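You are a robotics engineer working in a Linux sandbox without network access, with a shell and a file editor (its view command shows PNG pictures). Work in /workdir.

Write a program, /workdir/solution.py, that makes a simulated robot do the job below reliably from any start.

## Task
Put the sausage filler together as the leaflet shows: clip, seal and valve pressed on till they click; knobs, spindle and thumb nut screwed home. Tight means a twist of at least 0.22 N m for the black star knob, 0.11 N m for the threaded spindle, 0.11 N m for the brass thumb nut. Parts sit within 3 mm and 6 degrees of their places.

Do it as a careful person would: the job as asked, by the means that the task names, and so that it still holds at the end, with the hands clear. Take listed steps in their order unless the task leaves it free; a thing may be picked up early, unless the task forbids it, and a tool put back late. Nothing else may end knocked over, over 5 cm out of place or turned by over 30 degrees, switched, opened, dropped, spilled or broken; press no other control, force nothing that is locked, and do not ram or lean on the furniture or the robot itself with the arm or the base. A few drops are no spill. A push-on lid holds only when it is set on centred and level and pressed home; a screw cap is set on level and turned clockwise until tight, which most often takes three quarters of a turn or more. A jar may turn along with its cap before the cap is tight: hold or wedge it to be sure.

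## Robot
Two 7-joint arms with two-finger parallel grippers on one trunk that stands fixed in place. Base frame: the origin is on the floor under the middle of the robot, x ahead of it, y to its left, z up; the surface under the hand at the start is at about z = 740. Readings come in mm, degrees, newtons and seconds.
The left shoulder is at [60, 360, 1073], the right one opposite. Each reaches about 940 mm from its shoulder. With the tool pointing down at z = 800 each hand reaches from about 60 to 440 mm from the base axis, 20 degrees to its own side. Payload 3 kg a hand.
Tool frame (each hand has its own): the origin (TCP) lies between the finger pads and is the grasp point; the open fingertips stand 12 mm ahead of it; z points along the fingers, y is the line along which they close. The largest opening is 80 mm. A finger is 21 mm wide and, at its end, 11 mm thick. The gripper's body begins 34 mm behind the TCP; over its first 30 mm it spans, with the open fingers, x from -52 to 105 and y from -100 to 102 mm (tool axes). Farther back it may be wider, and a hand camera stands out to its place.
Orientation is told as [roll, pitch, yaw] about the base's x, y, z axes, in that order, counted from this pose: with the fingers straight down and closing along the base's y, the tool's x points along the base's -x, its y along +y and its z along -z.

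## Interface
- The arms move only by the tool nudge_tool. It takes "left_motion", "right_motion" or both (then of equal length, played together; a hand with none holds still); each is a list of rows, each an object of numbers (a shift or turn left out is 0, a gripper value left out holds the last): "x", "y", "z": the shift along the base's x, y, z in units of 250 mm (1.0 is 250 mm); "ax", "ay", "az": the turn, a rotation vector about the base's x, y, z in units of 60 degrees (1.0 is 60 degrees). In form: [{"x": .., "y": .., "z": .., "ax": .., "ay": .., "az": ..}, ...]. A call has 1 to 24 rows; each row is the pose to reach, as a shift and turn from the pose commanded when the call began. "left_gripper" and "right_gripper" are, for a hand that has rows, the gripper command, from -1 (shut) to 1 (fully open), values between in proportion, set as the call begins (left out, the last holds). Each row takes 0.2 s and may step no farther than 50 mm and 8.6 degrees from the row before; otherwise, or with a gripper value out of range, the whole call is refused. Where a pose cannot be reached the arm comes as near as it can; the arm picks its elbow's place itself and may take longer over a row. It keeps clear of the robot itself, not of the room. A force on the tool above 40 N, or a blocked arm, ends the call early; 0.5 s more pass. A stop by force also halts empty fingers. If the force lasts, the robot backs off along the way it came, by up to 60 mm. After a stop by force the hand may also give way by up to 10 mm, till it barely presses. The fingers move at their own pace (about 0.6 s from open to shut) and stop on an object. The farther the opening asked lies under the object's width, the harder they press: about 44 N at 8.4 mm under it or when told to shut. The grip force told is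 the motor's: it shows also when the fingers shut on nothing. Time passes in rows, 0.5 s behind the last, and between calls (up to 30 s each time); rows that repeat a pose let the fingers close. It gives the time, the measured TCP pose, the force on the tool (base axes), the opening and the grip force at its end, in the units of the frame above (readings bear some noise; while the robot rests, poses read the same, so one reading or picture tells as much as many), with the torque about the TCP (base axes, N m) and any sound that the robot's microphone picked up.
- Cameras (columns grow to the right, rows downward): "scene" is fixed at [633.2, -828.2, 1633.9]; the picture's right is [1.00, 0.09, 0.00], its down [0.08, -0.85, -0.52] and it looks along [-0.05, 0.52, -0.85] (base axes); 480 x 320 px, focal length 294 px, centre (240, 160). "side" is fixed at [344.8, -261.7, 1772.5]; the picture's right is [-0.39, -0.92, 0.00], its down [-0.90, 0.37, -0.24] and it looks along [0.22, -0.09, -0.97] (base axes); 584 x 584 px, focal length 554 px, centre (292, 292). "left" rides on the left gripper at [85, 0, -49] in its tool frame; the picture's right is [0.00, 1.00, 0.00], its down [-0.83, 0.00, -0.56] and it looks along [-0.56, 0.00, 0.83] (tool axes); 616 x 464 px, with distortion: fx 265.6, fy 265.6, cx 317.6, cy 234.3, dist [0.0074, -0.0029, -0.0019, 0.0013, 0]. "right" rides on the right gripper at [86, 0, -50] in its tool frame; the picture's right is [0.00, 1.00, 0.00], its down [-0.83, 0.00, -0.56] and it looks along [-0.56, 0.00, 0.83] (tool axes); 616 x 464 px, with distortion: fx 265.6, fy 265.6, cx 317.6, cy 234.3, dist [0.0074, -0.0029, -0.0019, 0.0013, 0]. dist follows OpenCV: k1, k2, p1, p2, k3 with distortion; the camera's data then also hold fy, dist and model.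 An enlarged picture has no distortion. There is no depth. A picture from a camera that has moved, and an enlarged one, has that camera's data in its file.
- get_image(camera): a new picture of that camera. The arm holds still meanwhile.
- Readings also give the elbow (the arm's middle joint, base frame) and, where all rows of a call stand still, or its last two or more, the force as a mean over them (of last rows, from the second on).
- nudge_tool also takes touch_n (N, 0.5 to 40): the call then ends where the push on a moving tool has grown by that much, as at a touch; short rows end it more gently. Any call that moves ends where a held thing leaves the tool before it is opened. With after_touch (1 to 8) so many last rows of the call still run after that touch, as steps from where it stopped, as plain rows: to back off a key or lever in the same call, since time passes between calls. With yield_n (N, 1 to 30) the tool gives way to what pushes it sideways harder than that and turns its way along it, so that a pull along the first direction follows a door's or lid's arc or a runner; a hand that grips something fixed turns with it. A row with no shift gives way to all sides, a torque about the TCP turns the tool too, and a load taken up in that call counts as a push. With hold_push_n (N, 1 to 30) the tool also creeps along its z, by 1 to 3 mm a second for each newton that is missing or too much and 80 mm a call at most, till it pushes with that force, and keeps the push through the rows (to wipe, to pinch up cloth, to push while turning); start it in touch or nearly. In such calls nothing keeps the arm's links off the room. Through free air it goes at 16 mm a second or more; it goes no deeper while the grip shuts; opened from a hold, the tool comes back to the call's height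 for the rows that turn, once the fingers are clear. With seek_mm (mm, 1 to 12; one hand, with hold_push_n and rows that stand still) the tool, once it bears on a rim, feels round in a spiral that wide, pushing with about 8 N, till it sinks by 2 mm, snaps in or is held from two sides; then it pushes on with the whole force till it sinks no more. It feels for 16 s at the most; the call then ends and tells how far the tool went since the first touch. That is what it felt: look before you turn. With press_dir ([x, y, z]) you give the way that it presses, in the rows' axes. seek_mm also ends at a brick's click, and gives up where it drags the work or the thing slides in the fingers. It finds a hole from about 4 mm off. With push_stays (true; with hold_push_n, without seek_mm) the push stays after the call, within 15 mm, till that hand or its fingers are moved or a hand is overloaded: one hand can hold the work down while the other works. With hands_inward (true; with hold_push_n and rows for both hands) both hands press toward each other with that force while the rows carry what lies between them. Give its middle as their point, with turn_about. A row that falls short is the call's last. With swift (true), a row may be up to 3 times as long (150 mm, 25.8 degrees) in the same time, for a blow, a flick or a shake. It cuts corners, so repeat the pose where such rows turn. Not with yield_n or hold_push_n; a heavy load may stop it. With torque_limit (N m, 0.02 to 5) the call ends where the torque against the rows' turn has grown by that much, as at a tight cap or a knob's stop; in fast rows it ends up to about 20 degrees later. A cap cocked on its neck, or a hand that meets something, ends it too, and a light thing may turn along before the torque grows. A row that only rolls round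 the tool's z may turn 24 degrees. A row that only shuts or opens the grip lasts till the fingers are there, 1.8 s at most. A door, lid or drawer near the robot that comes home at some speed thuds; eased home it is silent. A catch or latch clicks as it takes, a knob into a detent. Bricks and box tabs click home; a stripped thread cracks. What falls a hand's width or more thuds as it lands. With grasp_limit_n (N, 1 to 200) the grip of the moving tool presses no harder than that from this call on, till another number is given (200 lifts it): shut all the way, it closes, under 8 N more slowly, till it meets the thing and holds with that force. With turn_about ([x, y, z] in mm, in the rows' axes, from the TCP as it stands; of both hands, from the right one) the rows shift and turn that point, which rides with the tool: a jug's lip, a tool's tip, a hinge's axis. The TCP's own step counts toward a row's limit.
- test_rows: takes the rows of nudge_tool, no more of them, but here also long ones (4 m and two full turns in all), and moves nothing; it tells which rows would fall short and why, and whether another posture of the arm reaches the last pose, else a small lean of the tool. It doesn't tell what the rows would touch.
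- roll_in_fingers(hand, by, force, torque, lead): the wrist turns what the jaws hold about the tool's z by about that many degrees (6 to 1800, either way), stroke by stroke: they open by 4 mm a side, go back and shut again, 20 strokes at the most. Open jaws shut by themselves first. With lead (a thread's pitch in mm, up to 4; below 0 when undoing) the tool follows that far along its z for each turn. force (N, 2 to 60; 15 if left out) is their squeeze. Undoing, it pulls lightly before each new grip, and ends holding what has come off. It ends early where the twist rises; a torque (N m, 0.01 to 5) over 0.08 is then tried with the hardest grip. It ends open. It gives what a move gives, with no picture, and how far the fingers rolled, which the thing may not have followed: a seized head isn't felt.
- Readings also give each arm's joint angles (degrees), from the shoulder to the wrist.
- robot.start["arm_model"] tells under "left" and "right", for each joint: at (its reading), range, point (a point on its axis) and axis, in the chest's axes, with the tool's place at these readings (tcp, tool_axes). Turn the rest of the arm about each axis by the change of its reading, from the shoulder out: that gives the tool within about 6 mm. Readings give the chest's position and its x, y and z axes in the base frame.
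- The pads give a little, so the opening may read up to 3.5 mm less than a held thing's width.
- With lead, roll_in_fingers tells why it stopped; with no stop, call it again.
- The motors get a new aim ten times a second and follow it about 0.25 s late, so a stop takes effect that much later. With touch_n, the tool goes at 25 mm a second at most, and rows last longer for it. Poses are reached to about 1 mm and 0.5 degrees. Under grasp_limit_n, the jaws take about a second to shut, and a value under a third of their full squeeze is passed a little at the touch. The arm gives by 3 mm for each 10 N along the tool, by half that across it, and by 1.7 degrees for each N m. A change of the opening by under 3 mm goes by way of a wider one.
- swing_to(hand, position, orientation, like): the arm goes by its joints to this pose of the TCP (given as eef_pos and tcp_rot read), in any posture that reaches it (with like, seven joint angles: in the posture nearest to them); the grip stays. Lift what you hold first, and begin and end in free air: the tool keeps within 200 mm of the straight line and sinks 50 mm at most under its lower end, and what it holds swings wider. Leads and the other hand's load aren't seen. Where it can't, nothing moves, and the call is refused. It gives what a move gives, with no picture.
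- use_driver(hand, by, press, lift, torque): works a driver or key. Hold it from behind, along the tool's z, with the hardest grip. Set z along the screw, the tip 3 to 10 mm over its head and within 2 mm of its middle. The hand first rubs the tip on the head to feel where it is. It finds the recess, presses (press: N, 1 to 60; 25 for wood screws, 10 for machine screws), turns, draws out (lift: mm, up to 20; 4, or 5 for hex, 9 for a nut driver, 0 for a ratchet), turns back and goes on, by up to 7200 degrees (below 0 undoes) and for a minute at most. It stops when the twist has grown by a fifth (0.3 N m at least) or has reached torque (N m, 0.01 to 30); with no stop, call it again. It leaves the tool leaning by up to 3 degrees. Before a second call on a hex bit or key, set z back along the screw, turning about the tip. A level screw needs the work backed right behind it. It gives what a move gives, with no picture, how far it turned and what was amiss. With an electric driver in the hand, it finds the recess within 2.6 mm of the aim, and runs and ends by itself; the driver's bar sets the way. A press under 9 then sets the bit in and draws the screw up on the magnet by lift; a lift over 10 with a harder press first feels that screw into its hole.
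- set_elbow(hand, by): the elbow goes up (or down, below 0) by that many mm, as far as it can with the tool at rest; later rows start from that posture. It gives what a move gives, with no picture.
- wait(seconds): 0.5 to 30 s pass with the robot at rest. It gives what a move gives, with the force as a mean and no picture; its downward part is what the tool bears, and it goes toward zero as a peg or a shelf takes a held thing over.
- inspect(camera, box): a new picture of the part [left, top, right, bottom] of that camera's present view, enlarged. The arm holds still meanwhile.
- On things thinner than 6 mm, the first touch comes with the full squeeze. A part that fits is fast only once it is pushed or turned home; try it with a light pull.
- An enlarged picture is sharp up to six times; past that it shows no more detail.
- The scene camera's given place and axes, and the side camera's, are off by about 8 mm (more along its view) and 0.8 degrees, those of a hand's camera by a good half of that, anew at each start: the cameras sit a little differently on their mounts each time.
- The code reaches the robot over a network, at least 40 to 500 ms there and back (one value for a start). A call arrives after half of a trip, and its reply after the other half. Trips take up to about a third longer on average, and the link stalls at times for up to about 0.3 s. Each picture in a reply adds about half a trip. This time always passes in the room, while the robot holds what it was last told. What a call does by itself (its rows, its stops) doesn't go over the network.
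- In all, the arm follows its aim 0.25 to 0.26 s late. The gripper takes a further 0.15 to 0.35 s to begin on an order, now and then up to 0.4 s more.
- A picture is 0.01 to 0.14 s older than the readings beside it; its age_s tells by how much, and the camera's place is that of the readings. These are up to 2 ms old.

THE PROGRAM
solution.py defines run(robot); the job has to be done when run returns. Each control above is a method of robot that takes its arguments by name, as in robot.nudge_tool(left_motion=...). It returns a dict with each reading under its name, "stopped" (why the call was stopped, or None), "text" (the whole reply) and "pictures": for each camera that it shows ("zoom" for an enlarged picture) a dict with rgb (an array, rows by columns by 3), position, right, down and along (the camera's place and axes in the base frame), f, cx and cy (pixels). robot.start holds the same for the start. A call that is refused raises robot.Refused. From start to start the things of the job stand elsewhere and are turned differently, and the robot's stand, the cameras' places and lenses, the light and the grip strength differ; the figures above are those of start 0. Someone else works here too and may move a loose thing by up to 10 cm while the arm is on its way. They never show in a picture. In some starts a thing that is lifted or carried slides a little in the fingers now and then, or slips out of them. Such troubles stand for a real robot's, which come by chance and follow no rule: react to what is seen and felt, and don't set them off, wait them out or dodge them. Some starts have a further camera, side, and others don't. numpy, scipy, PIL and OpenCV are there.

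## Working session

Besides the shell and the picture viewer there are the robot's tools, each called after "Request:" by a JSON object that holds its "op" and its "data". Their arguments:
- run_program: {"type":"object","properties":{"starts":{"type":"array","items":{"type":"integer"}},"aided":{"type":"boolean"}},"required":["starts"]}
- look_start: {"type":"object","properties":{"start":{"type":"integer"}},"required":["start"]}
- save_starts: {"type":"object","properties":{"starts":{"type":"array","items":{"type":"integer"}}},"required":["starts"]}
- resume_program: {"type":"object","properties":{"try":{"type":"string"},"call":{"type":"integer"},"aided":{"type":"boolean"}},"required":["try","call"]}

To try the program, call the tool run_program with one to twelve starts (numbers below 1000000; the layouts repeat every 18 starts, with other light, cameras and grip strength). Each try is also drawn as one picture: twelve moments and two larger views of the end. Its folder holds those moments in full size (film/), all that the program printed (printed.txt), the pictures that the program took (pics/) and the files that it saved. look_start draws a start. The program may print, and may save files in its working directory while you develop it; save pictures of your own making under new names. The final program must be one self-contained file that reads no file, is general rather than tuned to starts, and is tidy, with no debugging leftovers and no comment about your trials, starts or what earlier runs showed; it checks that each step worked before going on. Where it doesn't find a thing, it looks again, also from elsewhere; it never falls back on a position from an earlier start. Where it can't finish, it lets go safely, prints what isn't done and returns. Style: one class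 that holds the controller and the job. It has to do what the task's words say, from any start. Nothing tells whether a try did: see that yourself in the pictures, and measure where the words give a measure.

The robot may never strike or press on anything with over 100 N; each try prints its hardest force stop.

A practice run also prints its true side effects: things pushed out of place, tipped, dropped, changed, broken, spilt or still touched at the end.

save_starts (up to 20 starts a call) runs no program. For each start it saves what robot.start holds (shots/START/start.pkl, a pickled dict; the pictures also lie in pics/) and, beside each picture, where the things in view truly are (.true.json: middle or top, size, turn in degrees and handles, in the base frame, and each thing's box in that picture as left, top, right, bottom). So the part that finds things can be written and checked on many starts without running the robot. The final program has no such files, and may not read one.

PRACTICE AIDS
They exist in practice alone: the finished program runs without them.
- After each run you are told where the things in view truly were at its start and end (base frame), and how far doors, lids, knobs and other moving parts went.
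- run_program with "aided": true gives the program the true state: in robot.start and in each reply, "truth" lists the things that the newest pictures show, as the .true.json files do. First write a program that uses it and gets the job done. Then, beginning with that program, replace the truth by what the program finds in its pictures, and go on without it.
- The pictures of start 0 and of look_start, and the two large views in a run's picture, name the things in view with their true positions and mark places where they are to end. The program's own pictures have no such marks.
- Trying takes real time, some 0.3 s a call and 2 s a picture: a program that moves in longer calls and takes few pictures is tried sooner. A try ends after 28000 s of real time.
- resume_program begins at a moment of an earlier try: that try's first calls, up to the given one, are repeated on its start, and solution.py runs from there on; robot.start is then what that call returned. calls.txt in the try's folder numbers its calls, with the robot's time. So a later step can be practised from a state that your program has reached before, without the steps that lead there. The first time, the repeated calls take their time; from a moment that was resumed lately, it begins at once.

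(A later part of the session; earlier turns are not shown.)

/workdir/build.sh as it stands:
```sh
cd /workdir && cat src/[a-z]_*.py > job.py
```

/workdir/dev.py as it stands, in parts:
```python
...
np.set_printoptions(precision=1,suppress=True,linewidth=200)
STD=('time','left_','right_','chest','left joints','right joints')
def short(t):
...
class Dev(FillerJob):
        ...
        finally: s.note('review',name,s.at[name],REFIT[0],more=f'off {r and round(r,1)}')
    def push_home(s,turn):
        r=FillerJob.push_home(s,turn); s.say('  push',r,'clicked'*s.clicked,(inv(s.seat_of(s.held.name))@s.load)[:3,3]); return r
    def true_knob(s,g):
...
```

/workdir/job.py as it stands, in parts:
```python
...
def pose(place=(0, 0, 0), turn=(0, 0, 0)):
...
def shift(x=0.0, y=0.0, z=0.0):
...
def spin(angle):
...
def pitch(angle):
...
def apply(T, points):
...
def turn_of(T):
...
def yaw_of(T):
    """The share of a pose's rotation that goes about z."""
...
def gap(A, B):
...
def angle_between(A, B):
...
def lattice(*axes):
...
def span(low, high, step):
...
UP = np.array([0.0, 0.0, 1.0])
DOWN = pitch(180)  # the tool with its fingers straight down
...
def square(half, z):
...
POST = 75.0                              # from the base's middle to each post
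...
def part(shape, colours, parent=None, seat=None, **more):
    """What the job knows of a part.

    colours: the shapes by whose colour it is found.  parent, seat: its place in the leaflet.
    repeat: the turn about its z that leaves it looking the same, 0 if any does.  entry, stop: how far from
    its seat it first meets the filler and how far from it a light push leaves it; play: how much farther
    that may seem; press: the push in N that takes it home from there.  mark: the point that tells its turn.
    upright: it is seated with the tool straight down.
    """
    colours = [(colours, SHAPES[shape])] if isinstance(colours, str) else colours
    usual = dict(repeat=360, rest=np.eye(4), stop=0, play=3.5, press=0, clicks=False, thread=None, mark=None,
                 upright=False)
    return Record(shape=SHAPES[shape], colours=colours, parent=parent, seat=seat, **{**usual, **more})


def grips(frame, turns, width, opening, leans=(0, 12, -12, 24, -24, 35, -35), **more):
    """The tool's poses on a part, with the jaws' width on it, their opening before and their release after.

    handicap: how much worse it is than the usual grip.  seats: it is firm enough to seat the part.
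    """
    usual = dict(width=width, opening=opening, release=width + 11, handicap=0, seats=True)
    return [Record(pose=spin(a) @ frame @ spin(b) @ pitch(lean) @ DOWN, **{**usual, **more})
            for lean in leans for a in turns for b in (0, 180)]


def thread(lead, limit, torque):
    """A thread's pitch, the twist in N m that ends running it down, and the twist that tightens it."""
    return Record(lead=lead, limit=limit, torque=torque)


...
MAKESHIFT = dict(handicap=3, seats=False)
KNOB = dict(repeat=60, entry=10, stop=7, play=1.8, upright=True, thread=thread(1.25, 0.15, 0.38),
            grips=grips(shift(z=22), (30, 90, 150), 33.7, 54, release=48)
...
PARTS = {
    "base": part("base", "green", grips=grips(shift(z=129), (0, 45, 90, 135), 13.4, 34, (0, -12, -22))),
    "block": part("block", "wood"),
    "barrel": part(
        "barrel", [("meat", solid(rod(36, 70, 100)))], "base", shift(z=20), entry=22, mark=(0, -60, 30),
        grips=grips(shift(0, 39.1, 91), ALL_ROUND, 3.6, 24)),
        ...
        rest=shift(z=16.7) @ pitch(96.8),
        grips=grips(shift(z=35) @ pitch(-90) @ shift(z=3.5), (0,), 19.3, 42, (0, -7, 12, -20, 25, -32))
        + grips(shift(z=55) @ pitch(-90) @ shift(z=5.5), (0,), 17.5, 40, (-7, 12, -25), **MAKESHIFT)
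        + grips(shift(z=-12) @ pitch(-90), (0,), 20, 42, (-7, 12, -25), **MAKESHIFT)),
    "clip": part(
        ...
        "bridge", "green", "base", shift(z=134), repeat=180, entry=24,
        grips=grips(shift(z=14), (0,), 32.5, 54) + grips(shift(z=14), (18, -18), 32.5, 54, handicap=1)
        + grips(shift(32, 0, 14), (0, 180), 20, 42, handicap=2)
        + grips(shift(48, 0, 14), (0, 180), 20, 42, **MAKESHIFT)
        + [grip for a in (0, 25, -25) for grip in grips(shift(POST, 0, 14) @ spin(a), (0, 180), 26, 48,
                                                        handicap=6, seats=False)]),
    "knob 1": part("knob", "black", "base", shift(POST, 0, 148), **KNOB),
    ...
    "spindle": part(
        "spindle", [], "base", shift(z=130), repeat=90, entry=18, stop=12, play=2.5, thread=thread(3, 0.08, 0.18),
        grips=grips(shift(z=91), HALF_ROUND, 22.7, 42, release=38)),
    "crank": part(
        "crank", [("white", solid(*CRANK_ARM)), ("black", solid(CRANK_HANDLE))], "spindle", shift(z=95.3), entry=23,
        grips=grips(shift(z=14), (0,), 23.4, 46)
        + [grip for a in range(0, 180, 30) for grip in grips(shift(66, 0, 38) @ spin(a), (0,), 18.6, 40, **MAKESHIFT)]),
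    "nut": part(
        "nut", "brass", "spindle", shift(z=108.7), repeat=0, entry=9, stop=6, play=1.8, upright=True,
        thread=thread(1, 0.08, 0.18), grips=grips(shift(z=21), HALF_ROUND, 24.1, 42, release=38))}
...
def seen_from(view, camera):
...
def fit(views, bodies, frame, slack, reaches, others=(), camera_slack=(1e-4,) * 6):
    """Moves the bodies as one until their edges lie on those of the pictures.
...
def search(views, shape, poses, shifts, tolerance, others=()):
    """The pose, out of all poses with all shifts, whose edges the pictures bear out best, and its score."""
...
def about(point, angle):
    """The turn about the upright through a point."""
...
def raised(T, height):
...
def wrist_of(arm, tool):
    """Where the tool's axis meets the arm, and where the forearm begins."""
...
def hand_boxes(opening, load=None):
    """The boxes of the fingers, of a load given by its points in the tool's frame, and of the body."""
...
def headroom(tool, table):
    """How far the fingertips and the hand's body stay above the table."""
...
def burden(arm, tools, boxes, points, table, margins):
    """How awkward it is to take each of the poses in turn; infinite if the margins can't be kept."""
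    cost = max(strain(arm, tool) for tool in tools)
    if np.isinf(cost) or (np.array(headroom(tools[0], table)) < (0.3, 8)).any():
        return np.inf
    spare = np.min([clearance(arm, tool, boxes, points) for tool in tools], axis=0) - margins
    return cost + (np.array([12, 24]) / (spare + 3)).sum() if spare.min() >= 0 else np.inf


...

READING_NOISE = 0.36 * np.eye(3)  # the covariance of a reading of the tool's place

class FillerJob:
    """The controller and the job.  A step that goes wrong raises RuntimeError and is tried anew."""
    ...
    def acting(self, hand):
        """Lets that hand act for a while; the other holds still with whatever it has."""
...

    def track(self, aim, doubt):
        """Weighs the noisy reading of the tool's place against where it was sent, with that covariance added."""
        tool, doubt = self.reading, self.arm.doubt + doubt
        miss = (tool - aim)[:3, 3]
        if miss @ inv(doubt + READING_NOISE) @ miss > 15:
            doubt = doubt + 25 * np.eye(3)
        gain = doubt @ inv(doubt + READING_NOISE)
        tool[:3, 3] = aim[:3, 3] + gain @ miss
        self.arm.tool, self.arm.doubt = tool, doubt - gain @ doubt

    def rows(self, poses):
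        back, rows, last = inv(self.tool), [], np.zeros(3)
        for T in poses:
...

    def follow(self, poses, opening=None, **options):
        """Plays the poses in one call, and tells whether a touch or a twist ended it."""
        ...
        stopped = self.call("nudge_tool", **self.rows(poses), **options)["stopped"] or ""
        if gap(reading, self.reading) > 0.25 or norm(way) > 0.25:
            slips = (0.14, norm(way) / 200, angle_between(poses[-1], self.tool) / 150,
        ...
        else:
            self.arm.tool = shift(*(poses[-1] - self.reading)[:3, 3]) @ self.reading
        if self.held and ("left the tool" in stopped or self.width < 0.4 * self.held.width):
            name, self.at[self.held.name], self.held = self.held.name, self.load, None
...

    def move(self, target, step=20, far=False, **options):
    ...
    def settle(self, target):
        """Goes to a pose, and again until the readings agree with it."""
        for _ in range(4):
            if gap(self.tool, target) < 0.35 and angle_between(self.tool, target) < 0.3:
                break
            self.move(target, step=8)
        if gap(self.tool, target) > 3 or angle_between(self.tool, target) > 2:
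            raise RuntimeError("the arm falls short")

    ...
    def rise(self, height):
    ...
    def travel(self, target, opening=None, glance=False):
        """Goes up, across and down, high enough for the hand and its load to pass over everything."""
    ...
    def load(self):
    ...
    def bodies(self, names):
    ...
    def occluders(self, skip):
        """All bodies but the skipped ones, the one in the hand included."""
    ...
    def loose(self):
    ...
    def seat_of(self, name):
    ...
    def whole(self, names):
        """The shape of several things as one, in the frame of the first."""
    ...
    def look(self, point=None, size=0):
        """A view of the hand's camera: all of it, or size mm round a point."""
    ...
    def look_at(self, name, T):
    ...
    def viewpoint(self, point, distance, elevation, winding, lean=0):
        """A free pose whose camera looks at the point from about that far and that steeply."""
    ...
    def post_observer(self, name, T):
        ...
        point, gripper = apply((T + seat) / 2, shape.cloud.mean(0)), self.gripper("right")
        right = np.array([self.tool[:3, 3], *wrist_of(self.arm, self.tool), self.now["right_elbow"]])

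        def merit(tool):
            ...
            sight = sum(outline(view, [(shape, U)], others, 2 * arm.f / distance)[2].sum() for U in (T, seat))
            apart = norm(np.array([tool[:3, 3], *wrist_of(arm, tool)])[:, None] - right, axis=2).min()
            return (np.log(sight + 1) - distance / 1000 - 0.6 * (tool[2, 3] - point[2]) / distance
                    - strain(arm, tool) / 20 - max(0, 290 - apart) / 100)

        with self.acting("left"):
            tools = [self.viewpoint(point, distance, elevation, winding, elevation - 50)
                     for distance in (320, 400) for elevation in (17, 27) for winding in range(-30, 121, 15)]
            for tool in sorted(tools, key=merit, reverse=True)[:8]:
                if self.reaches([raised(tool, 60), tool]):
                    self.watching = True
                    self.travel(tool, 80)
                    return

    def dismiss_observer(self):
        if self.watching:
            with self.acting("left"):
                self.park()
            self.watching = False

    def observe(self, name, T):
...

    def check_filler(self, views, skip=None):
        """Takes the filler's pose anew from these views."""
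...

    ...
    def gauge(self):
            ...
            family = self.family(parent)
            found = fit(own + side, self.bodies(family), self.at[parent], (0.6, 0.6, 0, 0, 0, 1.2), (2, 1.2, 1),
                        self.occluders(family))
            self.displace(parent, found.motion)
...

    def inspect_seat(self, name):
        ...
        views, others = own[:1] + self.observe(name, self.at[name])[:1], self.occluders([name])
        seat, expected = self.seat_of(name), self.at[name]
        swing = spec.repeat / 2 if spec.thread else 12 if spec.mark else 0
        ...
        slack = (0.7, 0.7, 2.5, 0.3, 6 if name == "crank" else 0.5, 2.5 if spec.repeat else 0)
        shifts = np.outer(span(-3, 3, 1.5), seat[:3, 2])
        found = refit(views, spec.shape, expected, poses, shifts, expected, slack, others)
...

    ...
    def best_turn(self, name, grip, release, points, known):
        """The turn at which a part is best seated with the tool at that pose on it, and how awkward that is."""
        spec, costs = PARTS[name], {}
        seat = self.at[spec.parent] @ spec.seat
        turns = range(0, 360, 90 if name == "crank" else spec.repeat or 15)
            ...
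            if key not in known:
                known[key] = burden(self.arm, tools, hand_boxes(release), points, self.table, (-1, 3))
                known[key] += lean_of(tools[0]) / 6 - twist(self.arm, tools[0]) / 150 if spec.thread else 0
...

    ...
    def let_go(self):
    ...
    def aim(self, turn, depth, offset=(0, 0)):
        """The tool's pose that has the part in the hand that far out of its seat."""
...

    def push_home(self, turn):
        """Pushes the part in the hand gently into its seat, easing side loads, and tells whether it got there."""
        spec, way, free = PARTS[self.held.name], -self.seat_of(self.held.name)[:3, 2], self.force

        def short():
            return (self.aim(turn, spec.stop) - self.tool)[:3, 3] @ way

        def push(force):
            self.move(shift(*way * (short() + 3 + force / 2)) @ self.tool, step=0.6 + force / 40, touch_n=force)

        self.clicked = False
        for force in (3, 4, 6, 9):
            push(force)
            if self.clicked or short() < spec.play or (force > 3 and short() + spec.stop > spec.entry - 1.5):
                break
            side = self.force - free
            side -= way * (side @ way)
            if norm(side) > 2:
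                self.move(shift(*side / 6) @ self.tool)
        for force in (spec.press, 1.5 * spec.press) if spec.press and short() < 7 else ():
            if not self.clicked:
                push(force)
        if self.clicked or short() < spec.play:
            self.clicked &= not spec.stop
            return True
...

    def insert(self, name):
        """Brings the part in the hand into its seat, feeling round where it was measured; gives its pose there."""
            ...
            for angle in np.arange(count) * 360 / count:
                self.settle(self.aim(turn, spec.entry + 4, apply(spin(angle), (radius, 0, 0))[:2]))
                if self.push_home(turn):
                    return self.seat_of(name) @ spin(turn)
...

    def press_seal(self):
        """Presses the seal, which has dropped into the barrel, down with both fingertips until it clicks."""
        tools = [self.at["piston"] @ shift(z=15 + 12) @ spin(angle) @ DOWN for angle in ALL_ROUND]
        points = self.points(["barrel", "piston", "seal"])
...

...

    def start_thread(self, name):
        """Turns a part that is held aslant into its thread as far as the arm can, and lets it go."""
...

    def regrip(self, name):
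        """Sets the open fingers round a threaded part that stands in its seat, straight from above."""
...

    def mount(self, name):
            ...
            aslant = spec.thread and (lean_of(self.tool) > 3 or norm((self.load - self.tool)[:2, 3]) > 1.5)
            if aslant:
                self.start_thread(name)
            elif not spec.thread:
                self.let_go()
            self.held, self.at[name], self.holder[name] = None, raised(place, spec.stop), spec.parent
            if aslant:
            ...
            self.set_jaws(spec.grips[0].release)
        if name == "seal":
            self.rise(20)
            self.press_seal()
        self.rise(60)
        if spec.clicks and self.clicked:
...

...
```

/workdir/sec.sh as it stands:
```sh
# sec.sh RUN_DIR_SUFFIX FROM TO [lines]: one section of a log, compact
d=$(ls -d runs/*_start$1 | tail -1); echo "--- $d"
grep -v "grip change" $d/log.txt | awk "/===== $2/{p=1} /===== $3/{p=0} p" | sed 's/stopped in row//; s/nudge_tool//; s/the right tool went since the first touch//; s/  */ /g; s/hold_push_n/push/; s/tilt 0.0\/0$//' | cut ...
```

View /workdir/m.png

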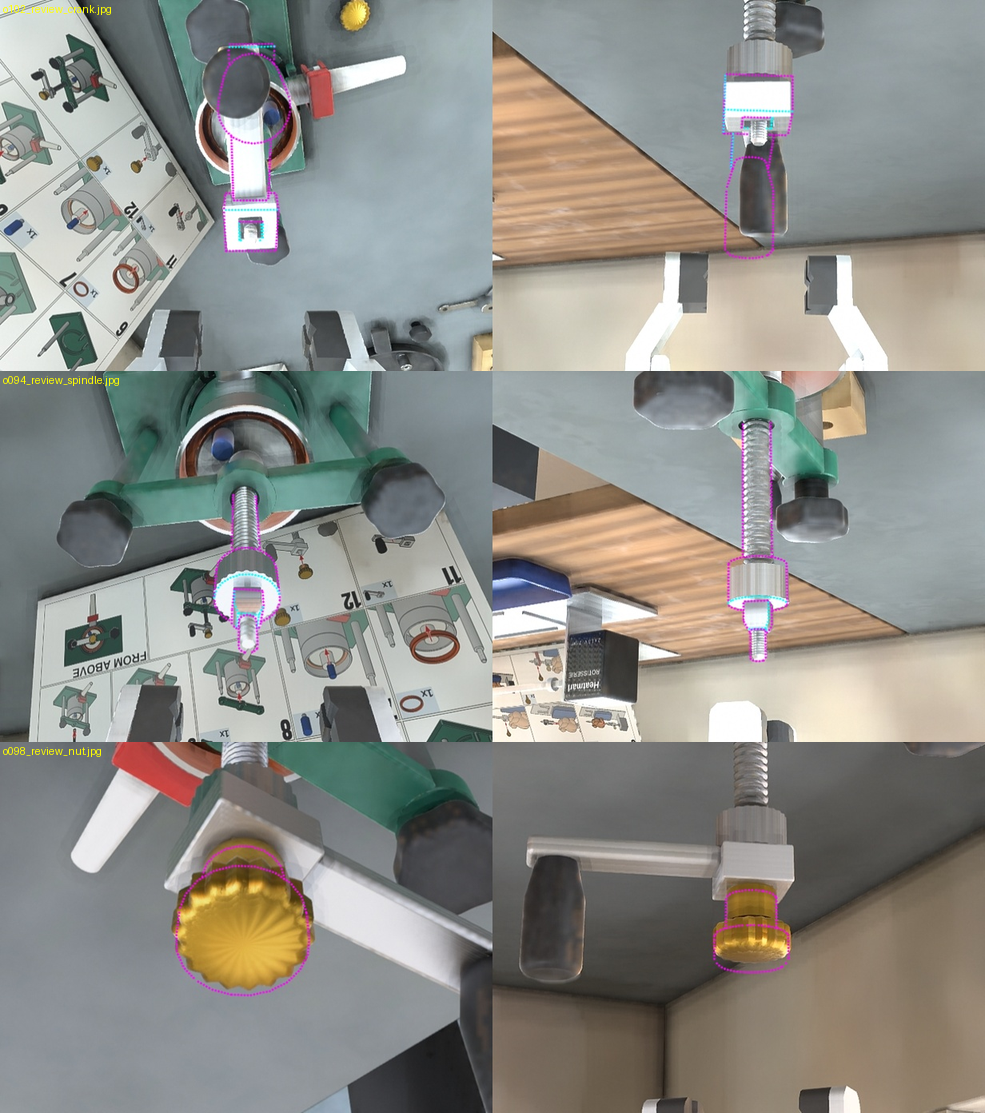

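```bash
cd /workdir && sh sec.sh 0 "knob 1" "knob 2" 16 190;  sh sec.sh 12 "knob 1" "knob 2" 16 190; sh sec.sh 0 spindle crank 14 190
```

```text
--- runs/031_start0
[389 674s] ===== knob 1 real 514s
[390 674s] pick knob 1 right w33.7 twist 32 lean 0
[391 677s] [ 475.2 -437.9 949.2] w 54.6 F [-1.4 -0.4 -0.1] {'right_gripper': 0.3500000000000001} stops so far: 1, the hardest at 40 N
[393 680s] [ 473.9 -434.4 817.2] w 54.6 F [ 0.6 -0.4 -0.5] {} stops so far: 1, the hardest at 40 N
[394 680s] #53 measure knob 1 [ 475.3 -437.9 740. ] q1.00 err [-0.7 -0.9 0. ] yaw 0.6 tilt 0.0/0 
[395 682s] [ 477.1 -438.2 784.3] w 54.6 F [0.5 0.2 0.1] {'touch_n': 8} stops so far: 1, the hardest at 40 N
[396 683s] [ 475.7 -439.2 784.8] w 54.6 F [ 0.4 -0.2 -0.1] {} stops so far: 1, the hardest at 40 N
[397 684s] [ 475.7 -439.1 784.7] w 54.6 F [0.6 0.2 0.2] {} stops so far: 1, the hardest at 40 N
[398 685s] [ 475.7 -439.3 784.8] w 54.6 F [ 0. 0. -0.4] {} stops so far: 1, the hardest at 40 N
[399 686s] [ 475.1 -438.6 782.8] w 54.6 F [ 0.2 -0.1 -0.8] {} stops so far: 1, the hardest at 40 N
[400 688s] [ 474.6 -437.5 762.2] w 54.6 F [-1.4 -0.3 0.3] {'touch_n': 6} stops so far: 1, the hardest at 40 N
[401 690s] [ 474.7 -437.6 762.2] w 33.8 F [-0.1 0.9 -0.1] {'grasp_limit_n': 200, 'right_gripper': -1.0} stops so far: 1, the hardest at 40 N
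[402 691s] [ 474.4 -436.8 791.9] w 33.8 F [-0.4 -0.1 0.2] {} stops so far: 1, the hardest at 40 N
[403 691s] #54 load1 knob 1 [ 475.5 -436.4 771.4] q0.97 err [ 0.4 -0.5 0.4] yaw 0.2 tilt 1.0/0 slid [-1. 0. -0.] [ 0. -1.2 0.1]
[404 694s] [ 475. -439.2 952.4] w 33.8 F [ 0.5 -1. -1.1] {} stops so far: 1, the hardest at 40 N
[405 697s] [ 617.4 -354.4 950.4] w 33.8 F [ 0.2 -0.5 0.1] {} stops so far: 1, the hardest at 40 N
--- runs/031_start12
[397 791s] ===== knob 1 real 588s
[398 791s] pick knob 1 right w33.7 twist 6 lean 0
[402 798s] #59 measure knob 1 [ 626.9 -401.2 740. ] q1.00 err [ 0.9 -0.2 0. ] yaw -0.4 tilt 0.0/0 
[410 811s] #60 load1 knob 1 [ 627.2 -400.9 772.2] q0.98 err [ 0.1 0.1 -0.8] yaw -0.3 tilt 0.5/0 slid [-0.3 -0.1 -0. ] [ 0.1 -0.6 -0.1]
[418 824s] #61 filler base [ 589.2 -167.9 740. ] q0.77 err [-0.4 0.3 -0. ] yaw -0.3 tilt 0.0/0 moved [0.2 0.4] -0.1
[423 834s] #62 side base [ 589.2 -167.9 740. ] q0.67 err [-0.4 0.3 -0. ] yaw -0.3 tilt 0.0/0 cam [ 406.8 96.1 1035.9] [-5.5 -5.9 5.5]
[423 834s] #63 load2 knob 1 [ 579.1 -243. 905.7] q0.97 err [-0.1 0.1 1.7] yaw 1.0 tilt 0.7/1 slid [ 0.7 -0.1 -0.7] [-0.2 0.6 -1.3]
[428 844s] [ 577.9 -241.9 918.3] w 33.8 F [-0.3 -0.3 0.6] {'touch_n': 3} 12 TOUCH
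[429 846s] [ 578. -242.1 918.3] w 33.8 F [-0.5 0. 0.6] {'touch_n': 4} 3 TOUCH
[430 847s] push False [ 0.1 0.2 14.3]
[433 848s] #64 filler base [ 588.7 -168.2 740. ] q0.76 err [-0.8 -0. -0. ] yaw -0.1 tilt 0.0/0 moved [-0.5 -0.4] 0.2
[435 848s] #65 side base [ 588.7 -168.2 740. ] q0.68 err [-0.8 -0. -0. ] yaw -0.1 tilt 0.0/0 cam [ 406.8 94.7 1035.2] [-5.5 -7.3 4.8]
[435 848s] #66 load2 knob 1 [ 580.6 -242.6 901.9] q0.93 err [-0.6 -0.3 0.8] yaw 0.8 tilt 5.2/5 slid [0.3 0. 0.2] [-0.3 5. 0.9]
[438 853s] #67 filler base [ 589.6 -168.4 740. ] q0.76 err [ 0. -0.2 -0. ] yaw -0.2 tilt 0.0/0 moved [ 0.9 -0.2] -0.2
[440 853s] #68 side base [ 589.6 -168.4 740. ] q0.57 err [ 0. -0.2 -0. ] yaw -0.2 tilt 0.0/0 cam [ 406.7 95.5 1035.4] [-5.6 -6.4 5. ]
[440 853s] #69 load2 knob 1 [ 578. -242.6 902.2] q0.89 err [ 1. -0.5 1.2] yaw 0.7 tilt 0.6/1 slid [-0.2 0.2 -0.1] [-0.5 0.2 0.4]
--- runs/031_start0
[567 1044s] ===== spindle real 877s
[568 1044s] pick spindle right w22.7 twist 40 lean 0
[569 1047s] [ 750.3 -460.8 969.7] w 42.1 F [-0.3 -1.1 0. ] {'right_gripper': 0.050000000000000044} stops so far: 1, the hardest at 40 N
[571 1050s] [ 750.1 -462.2 889.5] w 42.1 F [-0.8 -0.1 0.8] {} stops so far: 1, the hardest at 40 N
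[572 1050s] #72 measure spindle [ 750.1 -460.7 744. ] q0.91 err [ 1.1 0.3 -0.2] yaw -7.6 tilt 0.0/0 
[573 1053s] [ 749.8 -460.8 856.1] w 42.1 F [-0.8 0.5 0.4] {'touch_n': 8} stops so far: 1, the hardest at 40 N
[574 1053s] [ 749.9 -460.9 856. ] w 42.1 F [ 1. -0.8 -0.3] {} stops so far: 1, the hardest at 40 N
[575 1055s] [ 750.6 -460.4 835.8] w 42.1 F [-0.2 0.2 0.2] {'touch_n': 6} stops so far: 1, the hardest at 40 N
[576 1057s] [ 750.4 -460.3 835.8] w 22.9 F [-0.3 0.4 0.7] {'grasp_limit_n': 200, 'right_gripper': -1.0} stops so far: 1, the hardest at 40 N
[577 1060s] [ 751.1 -461.1 879.4] w 22.9 F [-0.4 0.5 -1.1] {} stops so far: 1, the hardest at 40 N
[578 1060s] #73 load1 spindle [ 749.6 -460.8 786.7] q0.90 err [0.1 0.9 0.4] yaw -7.5 tilt 0.6/1 slid [ 0.4 -0. 0. ] [-0.4 0.2 -0.2]
[579 1063s] [ 749.7 -459.3 1012.4] w 22.9 F [-0.5 1. -1.7] {} stops so far: 1, the hardest at 40 N
[580 1066s] [ 687.7 -338.8 1011.4] w 22.9 F [ 0.1 0.9 -0.6] {} stops so far: 1, the hardest at 40 N
[581 1067s] [ 688.6 -337.9 985.4] w 22.9 F [ 0.3 0.6 -1.4] {} stops so far: 1, the hardest at 40 N
```

```bash
cd /workdir && sed -i "s/^STD=('time',/STD=('stops so far','time',/" dev.py && for s in 0 12 5; do awk '/===== knob 1/{p=1} p' runs/031_start$s/log.txt | grep -E "=====|TOUCH|push|load2" | sed 's/stops so far.*N |//; s/stopped in row//; s/  */ /g' | cut -c1-135 | sed -E 's/^\[[0-9]+ [0-9]+s\]//; s/#[0-9]+ load2 [a-z]+( [12])? \[[^]]*\]//' | awk '/=====/{printf "\n%s %s:",$2,$3; next} /TOUCH/{printf " touch z=%s", $4; next} /push/{printf " %s;", $2; next} {printf " (%s)", $0}' | cut -c1-420; done
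```

```text
knob 1: (  q0.82 err [ 0. -0.2 0.7] yaw -0.9 tilt 1.2/1 slid [ 0.8 -0.1 -0.4] [0. 0.6 0.6]) touch z=918.9] touch z=918.9] False; (  q0.87 err [0.3 0.3 1.4] yaw -0.6 tilt 0.3/0 slid [-0.2 -0.1 0.3] [ 0. -0.2 0.2]) touch z=917.7] True;
knob 2: (  q0.95 err [-0.1 1.3 -0.3] yaw 0.4 tilt 0.6/1 slid [-0.2 -0.1 -0. ] [-0.1 0.2 -0.2]) touch z=920. touch z=917.7] True;
spindle real: (  q0.83 err [-0.6 0.4 1.7] yaw -5.9 tilt 0.5/0 slid [-0.3 -0. 0.2] [-0.2 0.1 -2.1]) touch z=976.4] touch z=976.4] touch z=976.4] touch z=976.4] False; (  q0.79 err [ 0.2 -0.8 1.3] yaw -1.9 tilt 0.6/0 slid [ 0.7 -0.2 0.2] [-0. 0.7 -1.9]) touch z=975.7] True;
crank real: (  q0.89 err [-0.1 0.1 -0.8] yaw -0.2 tilt 0.3/0 slid [-0.3 0.3 1.6] [-0.4 0.3 -0.2]) touch z=979.8] True;
nut real: (  q0.85 err [-1.2 0.4 0.7] yaw 0.0 tilt 0.1/0 slid [-0.1 0. 0.2] [ 0. -0.1 -0. ]) touch z=1005.8] True;

knob 1: (  q0.97 err [-0.1 0.1 1.7] yaw 1.0 tilt 0.7/1 slid [ 0.7 -0.1 -0.7] [-0.2 0.6 -1.3]) touch z=918.3] touch z=918.3] False; (  q0.93 err [-0.6 -0.3 0.8] yaw 0.8 tilt 5.2/5 slid [0.3 0. 0.2] [-0.3 5. 0.9]) (  q0.89 err [ 1. -0.5 1.2] yaw 0.7 tilt 0.6/1 slid [-0.2 0.2 -0.1] [-0.5 0.2 0.4]) touch z=916.9] True;
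knob 2: (  q0.98 err [ 0.3 -0.8 0.5] yaw 0.2 tilt 0.1/0 slid [ 0.1 0.1 -0.2] [0.1 0.3 0.3]) touch z=w True;
spindle real: (  q0.80 err [ 2. -0.2 0.3] yaw 6.2 tilt 0.5/1 slid [ 1.2 -0. -0.6] [-0.1 0.2 2.4]) touch z=973.4] True;
crank real: (  q0.84 err [-0.2 -0.3 -0.2] yaw 0.3 tilt 0.4/1 slid [ 0.5 -0.3 0.5] [ 0.2 0.6 -0. ]) touch z=990.6] touch z=990.2] touch z=988.9] touch z=980.8] True;
nut real: touch z=w (  q0.97 err [ 0.6 -0.7 1.1] yaw 0.0 tilt 1.0/0 slid [ 0.7 -0.1 -0.6] [ 0.1 0.3 -0.2]) touch z=1006. True;

knob 1: (  q0.92 err [-1. 0.8 -0.2] yaw 10.3 tilt 0.4/2 slid [0.3 0.1 0. ] [-0. -0.6 4.3]) (  q0.94 err [-1.3 0.9 -0.1] yaw 8.2 tilt 0.1/2 slid [-0.2 -0. 0.1] [-0.2 -0. 2.6]) touch z=w True;
knob 2: (  q0.66 err [-1.3 0.6 0.1] yaw -7.4 tilt 0.9/0 slid [-0.4 0. 0.9] [ 0.2 -1. -2. ]) touch z=918.7] True;
spindle real: (  q0.76 err [-0.9 -0.3 1.3] yaw 6.9 tilt 0.7/1 slid [-1. -0.1 0.5] [-0.1 0.6 1.9]) touch z=973.8] True;
crank real: (  q0.67 err [-0.1 0.4 1.6] yaw 0.1 tilt 0.5/3 slid [-0.4 0. 0.4] [-0.1 -0.1 -0.1]) touch z=989.3] touch z=980. True;
nut real: (  q0.79 err [0.4 0.2 0.4] yaw 0.0 tilt 1.0/0 slid [ 0. 0.1 -0. ] [0.1 0.9 0.2]) touch z=1009. touch z=1005.8] True;
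```

```bash
cd /workdir && grep -h "review spindle\|review crank\|review barrel\|measure barrel" runs/031_*/log.txt | cut -c1-130; grep -h TOUCH runs/031_start12/log.txt | head -8 | cut -c1-120; cat tune.py
```

```text
[62 129s]   #3 measure barrel [663.8   9.4 740. ] q0.88 err [ 0.5 -0.1 -0. ] yaw -0.1 tilt 0.0/0 
[68 137s]   #4 measure barrel [663.    9.1 740. ] q0.92 err [-0.3 -0.2  0. ] yaw 0.4 tilt 0.0/0 
[99 190s]   #11 review barrel [ 688.2 -337.7  760. ] q0.77 err [ 1.2 -0.  -0. ] yaw 1.6 tilt 0.0/0 off 0.0
[105 210s]   #12 measure barrel [ 685.9 -337.5  760. ] q0.90 err [-0.9  0.2  0. ] yaw 0.5 tilt 0.0/0 
[646 1189s]   #82 review spindle [ 688.1 -336.6  870. ] q0.86 err [ 0.1  0.4 -0.2] yaw 2.5 tilt 0.0/0 off -0.7
[687 1258s]   #90 review crank [ 687.2 -337.1  965.3] q0.52 err [1.1 0.  2.8] yaw 0.9 tilt 0.0/8 off 0.1
[43 111s]   #1 measure barrel [495.4 110.5 740. ] q0.90 err [-1.3 -0.6  0. ] yaw -0.0 tilt 0.0/0 
[49 120s]   #2 measure barrel [496.4 110.8 740. ] q0.95 err [-0.3 -0.3  0. ] yaw -0.1 tilt 0.0/0 
[82 181s]   #9 review barrel [ 588.9 -169.1  760. ] q0.84 err [-1.  -1.4 -0. ] yaw -0.5 tilt 0.0/0 off -0.3
[87 198s]   #10 measure barrel [ 589.6 -168.5  760. ] q0.85 err [-0.4 -1.  -0. ] yaw 0.3 tilt 0.0/0 
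[635 1328s]   #91 review spindle [ 588.7 -168.4  881.9] q0.88 err [-0.3 -0.4  0.6] yaw -0.8 tilt 0.0/0 off 11.9
[676 1424s]   #94 review spindle [ 589.  -168.9  872. ] q0.87 err [-0.  -0.9  1.8] yaw -4.9 tilt 0.0/0 off 2.0
[720 1510s]   #102 review crank [ 588.6 -168.5  967.3] q0.46 err [-1.3  2.4  4.8] yaw -4.0 tilt 0.0/8 off -0.5
[65 127s]   #3 measure barrel [754.2 103.4 740. ] q0.98 err [ 1.2 -0.1  0. ] yaw 0.3 tilt 0.0/0 
[70 132s]   #4 measure barrel [753.  104.4 740. ] q0.94 err [-0.  1.  0.] yaw 0.8 tilt 0.0/0 
[127 216s]   #14 review barrel [ 682.9 -115.5  760. ] q0.75 err [ 0.2 -0.5 -0. ] yaw -0.0 tilt 0.0/0 off -0.9
[132 228s]   #15 measure barrel [ 683.1 -115.5  760. ] q0.88 err [ 0.3 -0.5 -0. ] yaw -0.2 tilt 0.0/0 
[685 1151s]   #93 review spindle [ 682.1 -115.5  870. ] q0.87 err [ 0.1 -1.5 -0.3] yaw -1.2 tilt 0.0/0 off -1.0
[729 1214s]   #101 review crank [ 683.2 -113.2  965.3] q0.56 err [ 0.3 -0.   2.8] yaw 0.4 tilt 0.0/8 off -0.2
[17 46s]      [ 573.  -599.4  751.8] w 40.2 F [-0.1  0.1  0.9] {'touch_n': 3} stopped in row 13 TOUCH
[76 177s]      [ 550.6 -163.8  852. ] w 3.4 F [-0.1 -0.5 -5.4] {'touch_n': 3} stopped in row 16 TOUCH
[117 258s]      [ 491.1 -157.3  784.4] w 19.2 F [-0.1 -0.1  0.4] {'touch_n': 3} stopped in row 24 TOUCH
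[118 260s]      [ 491.1 -157.5  784.4] w 19.2 F [-0.9 -0.2  0.3] {'touch_n': 7} stopped in row 5 TOUCH
[119 263s]      [ 491.  -157.6  784.3] w 19.2 F [-0.7  0.5 -1.3] {'touch_n': 10.5} stopped in row 7 TOUCH
[167 356s]      [ 523.8 -159.6  809.2] w 36.8 F [0.7 0.5 1.6] {'touch_n': 3} heard: snap | stopped in row 9 TOUCH
[213 447s]      [ 589.4 -167.9  863.9] w 21.1 F [-0.3  0.1 -0.1] {'touch_n': 3} stopped in row 2 TOUCH
[262 538s]      [447.7  51.3 755. ] w 71.9 F [ 0.6 -0.3  0.7] {'touch_n': 5} stopped in row 7 TOUCH
from data import *
def misfit(v,shape,T,others=()):
    P,n,c=outline(v,[(shape,T)],others,4.)
    if len(P)<10: return 0.,0
    sc=pixels_per_mm(v,P.mean(0)); o,s=nearest_edges(v,project(v,P),n,int(np.clip(1.8*sc,3,20)))
    w=np.where(c,1,.4); good=np.minimum(s/8,1)/(1+(o/sc/.35)**2)
    return (w*good).sum()/w.sum(),1
def score(cases,shape,slack):
    tot=0
    for c in cases:
        f=fit([c.v],[(shape,c.T)],c.T,slack,(1.5,1,1),c.others); c.new=f.motion@c.T
        tot+=misfit(c.v,shape,c.new,c.others)[0]
    return tot/len(cases)
def tune(make,p,cases,slack=(3,3,3,1,1,1),steps=(.6,.3),fixed=()):
    for _ in range(2):
        best=score(cases,make(**p),slack)
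        for c in cases: c.T=c.new
    print('start %.4f'%best,flush=True)
    for st in steps:
        for k in p:
            if k in fixed: continue
            for sg in (1,-1):
                moved=False
                while True:
                    q={**p,k:round(p[k]+sg*st,2)}
                    try: s=score(cases,make(**q),slack)
                    except Exception as e: break
                    if s<=best+2e-4: break
                    best,moved=s,True; p.update(q)
                    for c in cases: c.T=c.new
                if moved: break
        print('%.4f'%best,p,flush=True)
    return p
```

```bash
cd /workdir && cat > ed.py <<'EOF'
"""small edit helpers"""
F={k[0].upper():'/workdir/src/'+k for k in __import__('os').listdir('/workdir/src')}
F['dev']='/workdir/dev.py'
def sub(k, old, new):
    s=open(F[k]).read(); assert s.count(old)==1, (k, s.count(old), old[:70]); open(F[k],'w').write(s.replace(old,new))
def between(k,a,b,new):
    s=open(F[k]).read(); assert s.count(a)==1,(k,s.count(a),a); i=s.index(a); j=s.index(b,i+1) if b else len(s); open(F[k],'w').write(s[:i]+new+s[j:])
EOF
python - <<'EOF'
from ed import *
sub('G','READING_NOISE = 0.36 * np.eye(3)','READING_NOISE = 0.5 * np.eye(3)')
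between('G','    def track(self, aim, doubt):','    def rows(self','''    def track(self, aim, doubt):
        """Weighs the noisy reading of the tool's pose against where it was sent, with that covariance added."""
        miss, turn, doubt = (self.reading - aim)[:3, 3], turn_of(self.reading @ inv(aim)), self.arm.doubt + doubt
        if miss @ inv(doubt + READING_NOISE) @ miss > 21:
            doubt = doubt + 25 * np.eye(3)
        gain = doubt @ inv(doubt + READING_NOISE)
        tool = pose(turn=turn * (1 if norm(turn) > 0.75 else np.trace(gain) / 3)) @ aim
        tool[:3, 3] = aim[:3, 3] + gain @ miss
        self.arm.tool, self.arm.doubt = tool, doubt - gain @ doubt

''')
between('G','        if gap(reading, self.reading) > 0.25 or norm(way) > 0.25:','        if self.held and ("left the tool"','''        change = self.reading - reading
        if norm(change[:3, 3] - (0 if stopped else way)) < 0.25 and angle_between(self.reading, reading) < 1:
            self.arm.tool = self.reading @ inv(reading) @ self.tool  # the noise is the same: nothing new is told
        else:
            slips = (0.14, norm(way) / 200, angle_between(poses[-1], self.tool) / 150,
                     0.3 * max(0, norm(self.force - force) - 2.5))
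            self.track(poses[-1], np.sum(np.square(slips)) * np.eye(3) + bool(stopped) * np.outer(way, way))
''')
sub('G','''        change = self.reading - reading
        if norm(change[:3, 3] - (0 if stopped else way)) < 0.25 and angle_between(self.reading, reading) < 1:
''','''        surprise = (self.reading - reading)[:3, 3] - (0 if stopped else way)
        if norm(surprise) < 0.25 and angle_between(self.reading, reading) < 1:
''')
sub('G','''        for _ in range(4):
            if gap(self.tool, target) < 0.35 and angle_between(self.tool, target) < 0.3:
                break
            self.move(target, step=8)
        if gap(self.tool, target) > 3 or angle_between(self.tool, target) > 2:
''','''        for _ in range(4):
            if gap(self.tool, target) < 0.35 and angle_between(self.tool, target) < 0.25:
                break
            self.move(target, step=8)
        if gap(self.tool, target) > 4.5 or angle_between(self.tool, target) > 2:
''')
between('G','            tools = [self.viewpoint(point, distance, elevation, winding, elevation - 50)','    def dismiss_observer','''            tools = [max((self.viewpoint(point, distance, elevation, winding, elevation - 50)
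                          for distance in (320, 400) for elevation in (17, 27)), key=merit)
                     for winding in range(-45, 121, 15)]
            for tool in sorted(tools, key=merit, reverse=True):
                if self.reaches([raised(tool, 60), tool]):
                    self.watching = True
                    self.travel(tool, 80)
                    return

''')
sub('G','''        right = np.array([self.tool[:3, 3], *wrist_of(self.arm, self.tool), self.now["right_elbow"]])
''','''        joints = [self.tool[:3, 3], *wrist_of(self.arm, self.tool), self.now["right_elbow"], self.arm.shoulder]
        right = np.vstack([np.linspace(a, b, 4) for a, b in zip(joints, joints[1:])])
''')
sub('G','''            apart = norm(np.array([tool[:3, 3], *wrist_of(arm, tool)])[:, None] - right, axis=2).min()
''','''            left = np.vstack([tool[:3, 3], np.linspace(wrist_of(arm, tool)[0], arm.shoulder + 150 * UP, 5)])
            apart = norm(left[:, None] - right, axis=2).min()
''')
between('G','''        with self.acting("left"):
            views = [self.look_at(name, T), self.look(apply(base''','    def check_filler(','''        with self.acting("left"):
            views = [self.look_at(name, T), self.look(apply(base, (0, 0, 95)), 280)]
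        camera, left = views[0].pose, self.arms["left"]
        poses = [shift(*depth * camera[:3, 2]) @ base for depth in (-14, -7, 0, 7, 14)]
        shifts = lattice(span(-13, 13, 1.3), span(-13, 13, 1.3), [0]) @ camera[:3, :3].T
        camera = base @ inv(search(views[1:], self.whole(filler), poses, shifts, 1.3, others)[0]) @ camera
        for reaches in ((4, 3, 2), (2, 1.2, 1)):
            found = fit([seen_from(view, camera) for view in views], self.bodies(filler), base, (0,) * 6, reaches,
                        others, (3, 3, 6, 0.3, 0.3, 0.3))
            camera = camera @ found.camera
        if found.quality > 0.55 and not left.calibrated:
            left.mount = left.mount @ shift(*(inv(left.tool @ left.mount) @ camera)[:3, 3] / 2)
        return [seen_from(view, camera) for view in views if found.quality > 0.4]

''')
sub('G','''(0.6, 0.6, 0, 0, 0, 1.2), (2, 1.2, 1),
                        self.occluders(family))''','''(0.6, 0.6, 0, 0, 0, 3), (2, 1.2, 1),
                        self.occluders(family))''')
between('G','        seat, expected = self.seat_of(name), self.at[name]','        shifts = np.outer(','''        seat, expected = self.seat_of(name), self.at[name] @ pitch(spec.sag)
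        swing = spec.repeat / 2 if spec.thread else 12 if spec.repeat == 360 else 0
        start = seat @ spin(yaw_of(inv(seat) @ expected))
        poses = [start @ shift(z=z) @ spin(a) @ pitch(spec.sag)
                 for a in span(-swing, swing, 6) for z in range(0, spec.entry + 6, 6)]
        slack = (0.7, 0.7, 2.5, 0.3 + spec.sag / 3, 0.5 + spec.sag / 2, 5 if spec.repeat else 0)
''')
sub('C','''                 upright=False)''','''                 upright=False, sag=0)''')
sub('C','''    upright: it is seated with the tool straight down.
''','''    upright: it is seated with the tool straight down.  sag: how far it tips in its seat while it is loose.
''')
sub('C','''"spindle", shift(z=95.3), entry=23,
        grips=grips(shift(z=14), (0,), 23.4, 46)''','''"spindle", shift(z=95.3),
        entry=23, sag=7, grips=grips(shift(z=14), (0,), 23.4, 46, low=True)''')
between('C','def grips(frame','def thread(','''def grips(frame, turns, width, opening, leans=(0, 12, -12, 24, -24, 35, -35), low=False, **more):
    """The tool's poses on a part, with the jaws' width on it, their opening before and their release after.

    low: the part is so flat that a leaning tool must stand higher, to keep its fingertips off the table.
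    handicap: how much worse it is than the usual grip.  seats: it is firm enough to seat the part.
    """
    usual = dict(width=width, opening=opening, release=width + 11, handicap=0, seats=True)
    lifts = [low * (-apply(pitch(abs(lean)), (10.5, 0, -12))[2] - 12) for lean in leans]
    return [Record(pose=spin(a) @ frame @ shift(z=lift) @ spin(b) @ pitch(lean) @ DOWN, **{**usual, **more})
            for lean, lift in zip(leans, lifts) for a in turns for b in (0, 180)]


''')
sub('C','''shift(z=35) @ pitch(-90) @ shift(z=3.5), (0,), 19.3, 42, (0, -7, 12, -20, 25, -32))
        + grips(shift(z=55) @ pitch(-90) @ shift(z=5.5), (0,), 17.5, 40, (-7, 12, -25), **MAKESHIFT)
        + grips(shift(z=-12) @ pitch(-90), (0,), 20, 42, (-7, 12, -25), **MAKESHIFT)),''','''shift(z=35) @ pitch(-90) @ shift(z=2.8), (0,), 19.3, 42, (0, -7, 12, -20, 25, -32), True)
        + grips(shift(z=55) @ pitch(-90) @ shift(z=5), (0,), 17.5, 40, (-7, 12, -25), True, **MAKESHIFT)
        + grips(shift(z=-12) @ pitch(-90), (0,), 20, 42, (-7, 12, -25), **MAKESHIFT)),''')
sub('C','''        grips=grips(shift(z=14), (0,), 32.5, 54) + grips(shift(z=14), (18, -18), 32.5, 54, handicap=1)
        + grips(shift(32, 0, 14), (0, 180), 20, 42, handicap=2)
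        + grips(shift(48, 0, 14), (0, 180), 20, 42, **MAKESHIFT)
        + [grip for a in (0, 25, -25) for grip in grips(shift(POST, 0, 14) @ spin(a), (0, 180), 26, 48,
                                                        handicap=6, seats=False)]),''','''        grips=grips(shift(z=14), (0,), 32.5, 54, low=True)
        + grips(shift(z=14), (18, -18), 32.5, 54, low=True, handicap=1)
        + grips(shift(32, 0, 14), (0, 180), 20, 42, low=True, handicap=2)
        + grips(shift(48, 0, 14), (0, 180), 20, 42, low=True, **MAKESHIFT)
        + [grip for a in (0, 25, -25)
           for grip in grips(shift(POST, 0, 14) @ spin(a), (0, 180), 26, 48, (0,), handicap=6, seats=False)]),''')
sub('C','repeat=60, entry=10, stop=7, play=1.8,','repeat=60, entry=10, stop=7, play=2.2,')
sub('C','entry=18, stop=12, play=2.5,','entry=18, stop=12, play=4.8,')
sub('C','entry=9, stop=6, play=1.8,','entry=9, stop=6, play=2.2,')
sub('F','< (0.3, 8)).any()','< (1.4, 8)).any()')
sub('H','''hand_boxes(release), points, self.table, (-1, 3))''','''hand_boxes(release), points, self.table, margins)''')
sub('H','''        spec, costs = PARTS[name], {}
''','''        spec, costs, margins = PARTS[name], {}, (-2.8, 1) if self.held else (-1, 3)
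''')
between('I','    def push_home(self, turn):','    def insert(self','''    def push_home(self, turn):
        """Pushes the part in the hand gently into its seat and tells whether it got there; if not, backs off."""
        spec, way = PARTS[self.held.name], -self.seat_of(self.held.name)[:3, 2]

        def short():
            return (self.seat_of(self.held.name) - self.load)[:3, 3] @ way - spec.stop

        def push(force):
            self.move(shift(*way * (short() + 3 + force / 2)) @ self.tool, step=0.6 + force / 40, touch_n=force)

        self.clicked = False
        for force in (3, 4, 6, 9):
            push(force)
            if self.clicked or short() < spec.play / 2 or (force > 3 and short() + spec.stop > spec.entry - 0.8):
                break
        for force in (spec.press, 1.5 * spec.press) if spec.press and short() < 7 else ():
            if not self.clicked:
                push(force)
        if (self.clicked and spec.clicks or short() < spec.play) and (not spec.thread or self.start_thread()):
            return True
        self.move(shift(*-way * (spec.entry + 4 - spec.stop - short())) @ self.tool, step=3)
        return False

''')
between('I','    def start_thread(self, name):','    def regrip(','''    def start_thread(self):
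        """Turns the part in the hand into its thread as far as the arm can, and tries it with a light pull."""
        start, centre, lead = self.tool, self.load[:3, 3], PARTS[self.held.name].thread.lead
        boxes, points, path = hand_boxes(self.held.release), self.points(), []
        for angle in range(0, 162, 7):
            tool = raised(about(centre, -angle) @ start, -0.5 - lead * angle / 360)
            if path and np.isinf(burden(self.arm, [tool], boxes, points, self.table, (2, 5))):
                break
            path.append(tool)
        self.follow(path, torque_limit=0.3)
        held = self.move(raised(self.tool, 3.5), step=0.5, touch_n=3)
        print("PULL", self.held.name, 7 * len(path), held)
        if not held:
            self.move(raised(self.tool, -4), step=0.5, touch_n=3)
        return True

''')
sub('I','''            if aslant:
                self.start_thread(name)
            elif not spec.thread:
                self.let_go()
''','''            if aslant or not spec.thread:
                self.let_go()
''')
sub('I','''            if aslant:
                self.regrip(name)
''','''            if aslant:
                self.rise(50)
                self.regrip(name)
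''')
sub('I','''        tools = [self.at["piston"] @ shift(z=15 + 12)''','''        tools = [self.at["piston"] @ shift(z=15 + 12)''')
sub('I','''                self.settle(self.aim(turn, spec.entry + 4, apply(spin(angle), (radius, 0, 0))[:2]))
''','''                wiggle = 2 * radius * np.cos(np.radians(count / 2 * angle)) * (name == "crank")
                self.settle(self.aim(turn + wiggle, spec.entry + 4, apply(spin(angle), (radius, 0, 0))[:2]))
''')
sub('I','if self.push_home(turn):','if self.push_home():')
sub('I','def push_home(self, turn):','def push_home(self):')
sub('dev','''def push_home(s,turn):
        r=FillerJob.push_home(s,turn)''','''def push_home(s):
        r=FillerJob.push_home(s)''')
sub('I','''        if name == "seal":
            self.rise(20)
''','''        if name == "seal":
            self.clicked = False
            self.rise(20)
''')
EOF
sh build.sh; python - <<'EOF'
from job import *
for n in ('nozzle','bridge','crank'):
    print(n,[round(headroom(PARTS[n].rest@g.pose,0)[0],1) for g in PARTS[n].grips][:22])
EOF
```

```text
nozzle [np.float64(2.2), np.float64(2.2), np.float64(4.5), np.float64(2.4), np.float64(2.5), np.float64(4.3), np.float64(4.1), np.float64(2.7), np.float64(2.9), np.float64(3.9), np.float64(3.7), np.float64(3.1), np.float64(4.3), np.float64(2.2), np.float64(2.3), np.float64(4.2), np.float64(3.8), np.float64(2.7), np.float64(6.1), np.float64(4.0), np.float64(3.4), np.float64(5.2)]
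bridge [np.float64(2.0), np.float64(2.0), np.float64(2.0), np.float64(2.0), np.float64(2.0), np.float64(2.0), np.float64(2.0), np.float64(2.0), np.float64(2.0), np.float64(2.0), np.float64(2.0), np.float64(2.0), np.float64(2.0), np.float64(2.0), np.float64(2.0), np.float64(2.0), np.float64(2.0), np.float64(2.0), np.float64(2.0), np.float64(2.0), np.float64(2.0), np.float64(2.0)]
crank [np.float64(2.0), np.float64(2.0), np.float64(2.0), np.float64(2.0), np.float64(2.0), np.float64(2.0), np.float64(2.0), np.float64(2.0), np.float64(2.0), np.float64(2.0), np.float64(2.0), np.float64(2.0), np.float64(2.0), np.float64(2.0), np.float64(26.0), np.float64(26.0), np.float64(24.1), np.float64(24.1), np.float64(24.1), np.float64(24.1), np.float64(22.8), np.float64(22.8)]
```

```bash
cd /workdir && python - <<'EOF'
from ed import *
sub('I','''            self.clicked = False
            self.rise(20)
''','''            self.rise(20)
''')
EOF
sh build.sh; python -c "import dev"
```

```text
(no output)
```

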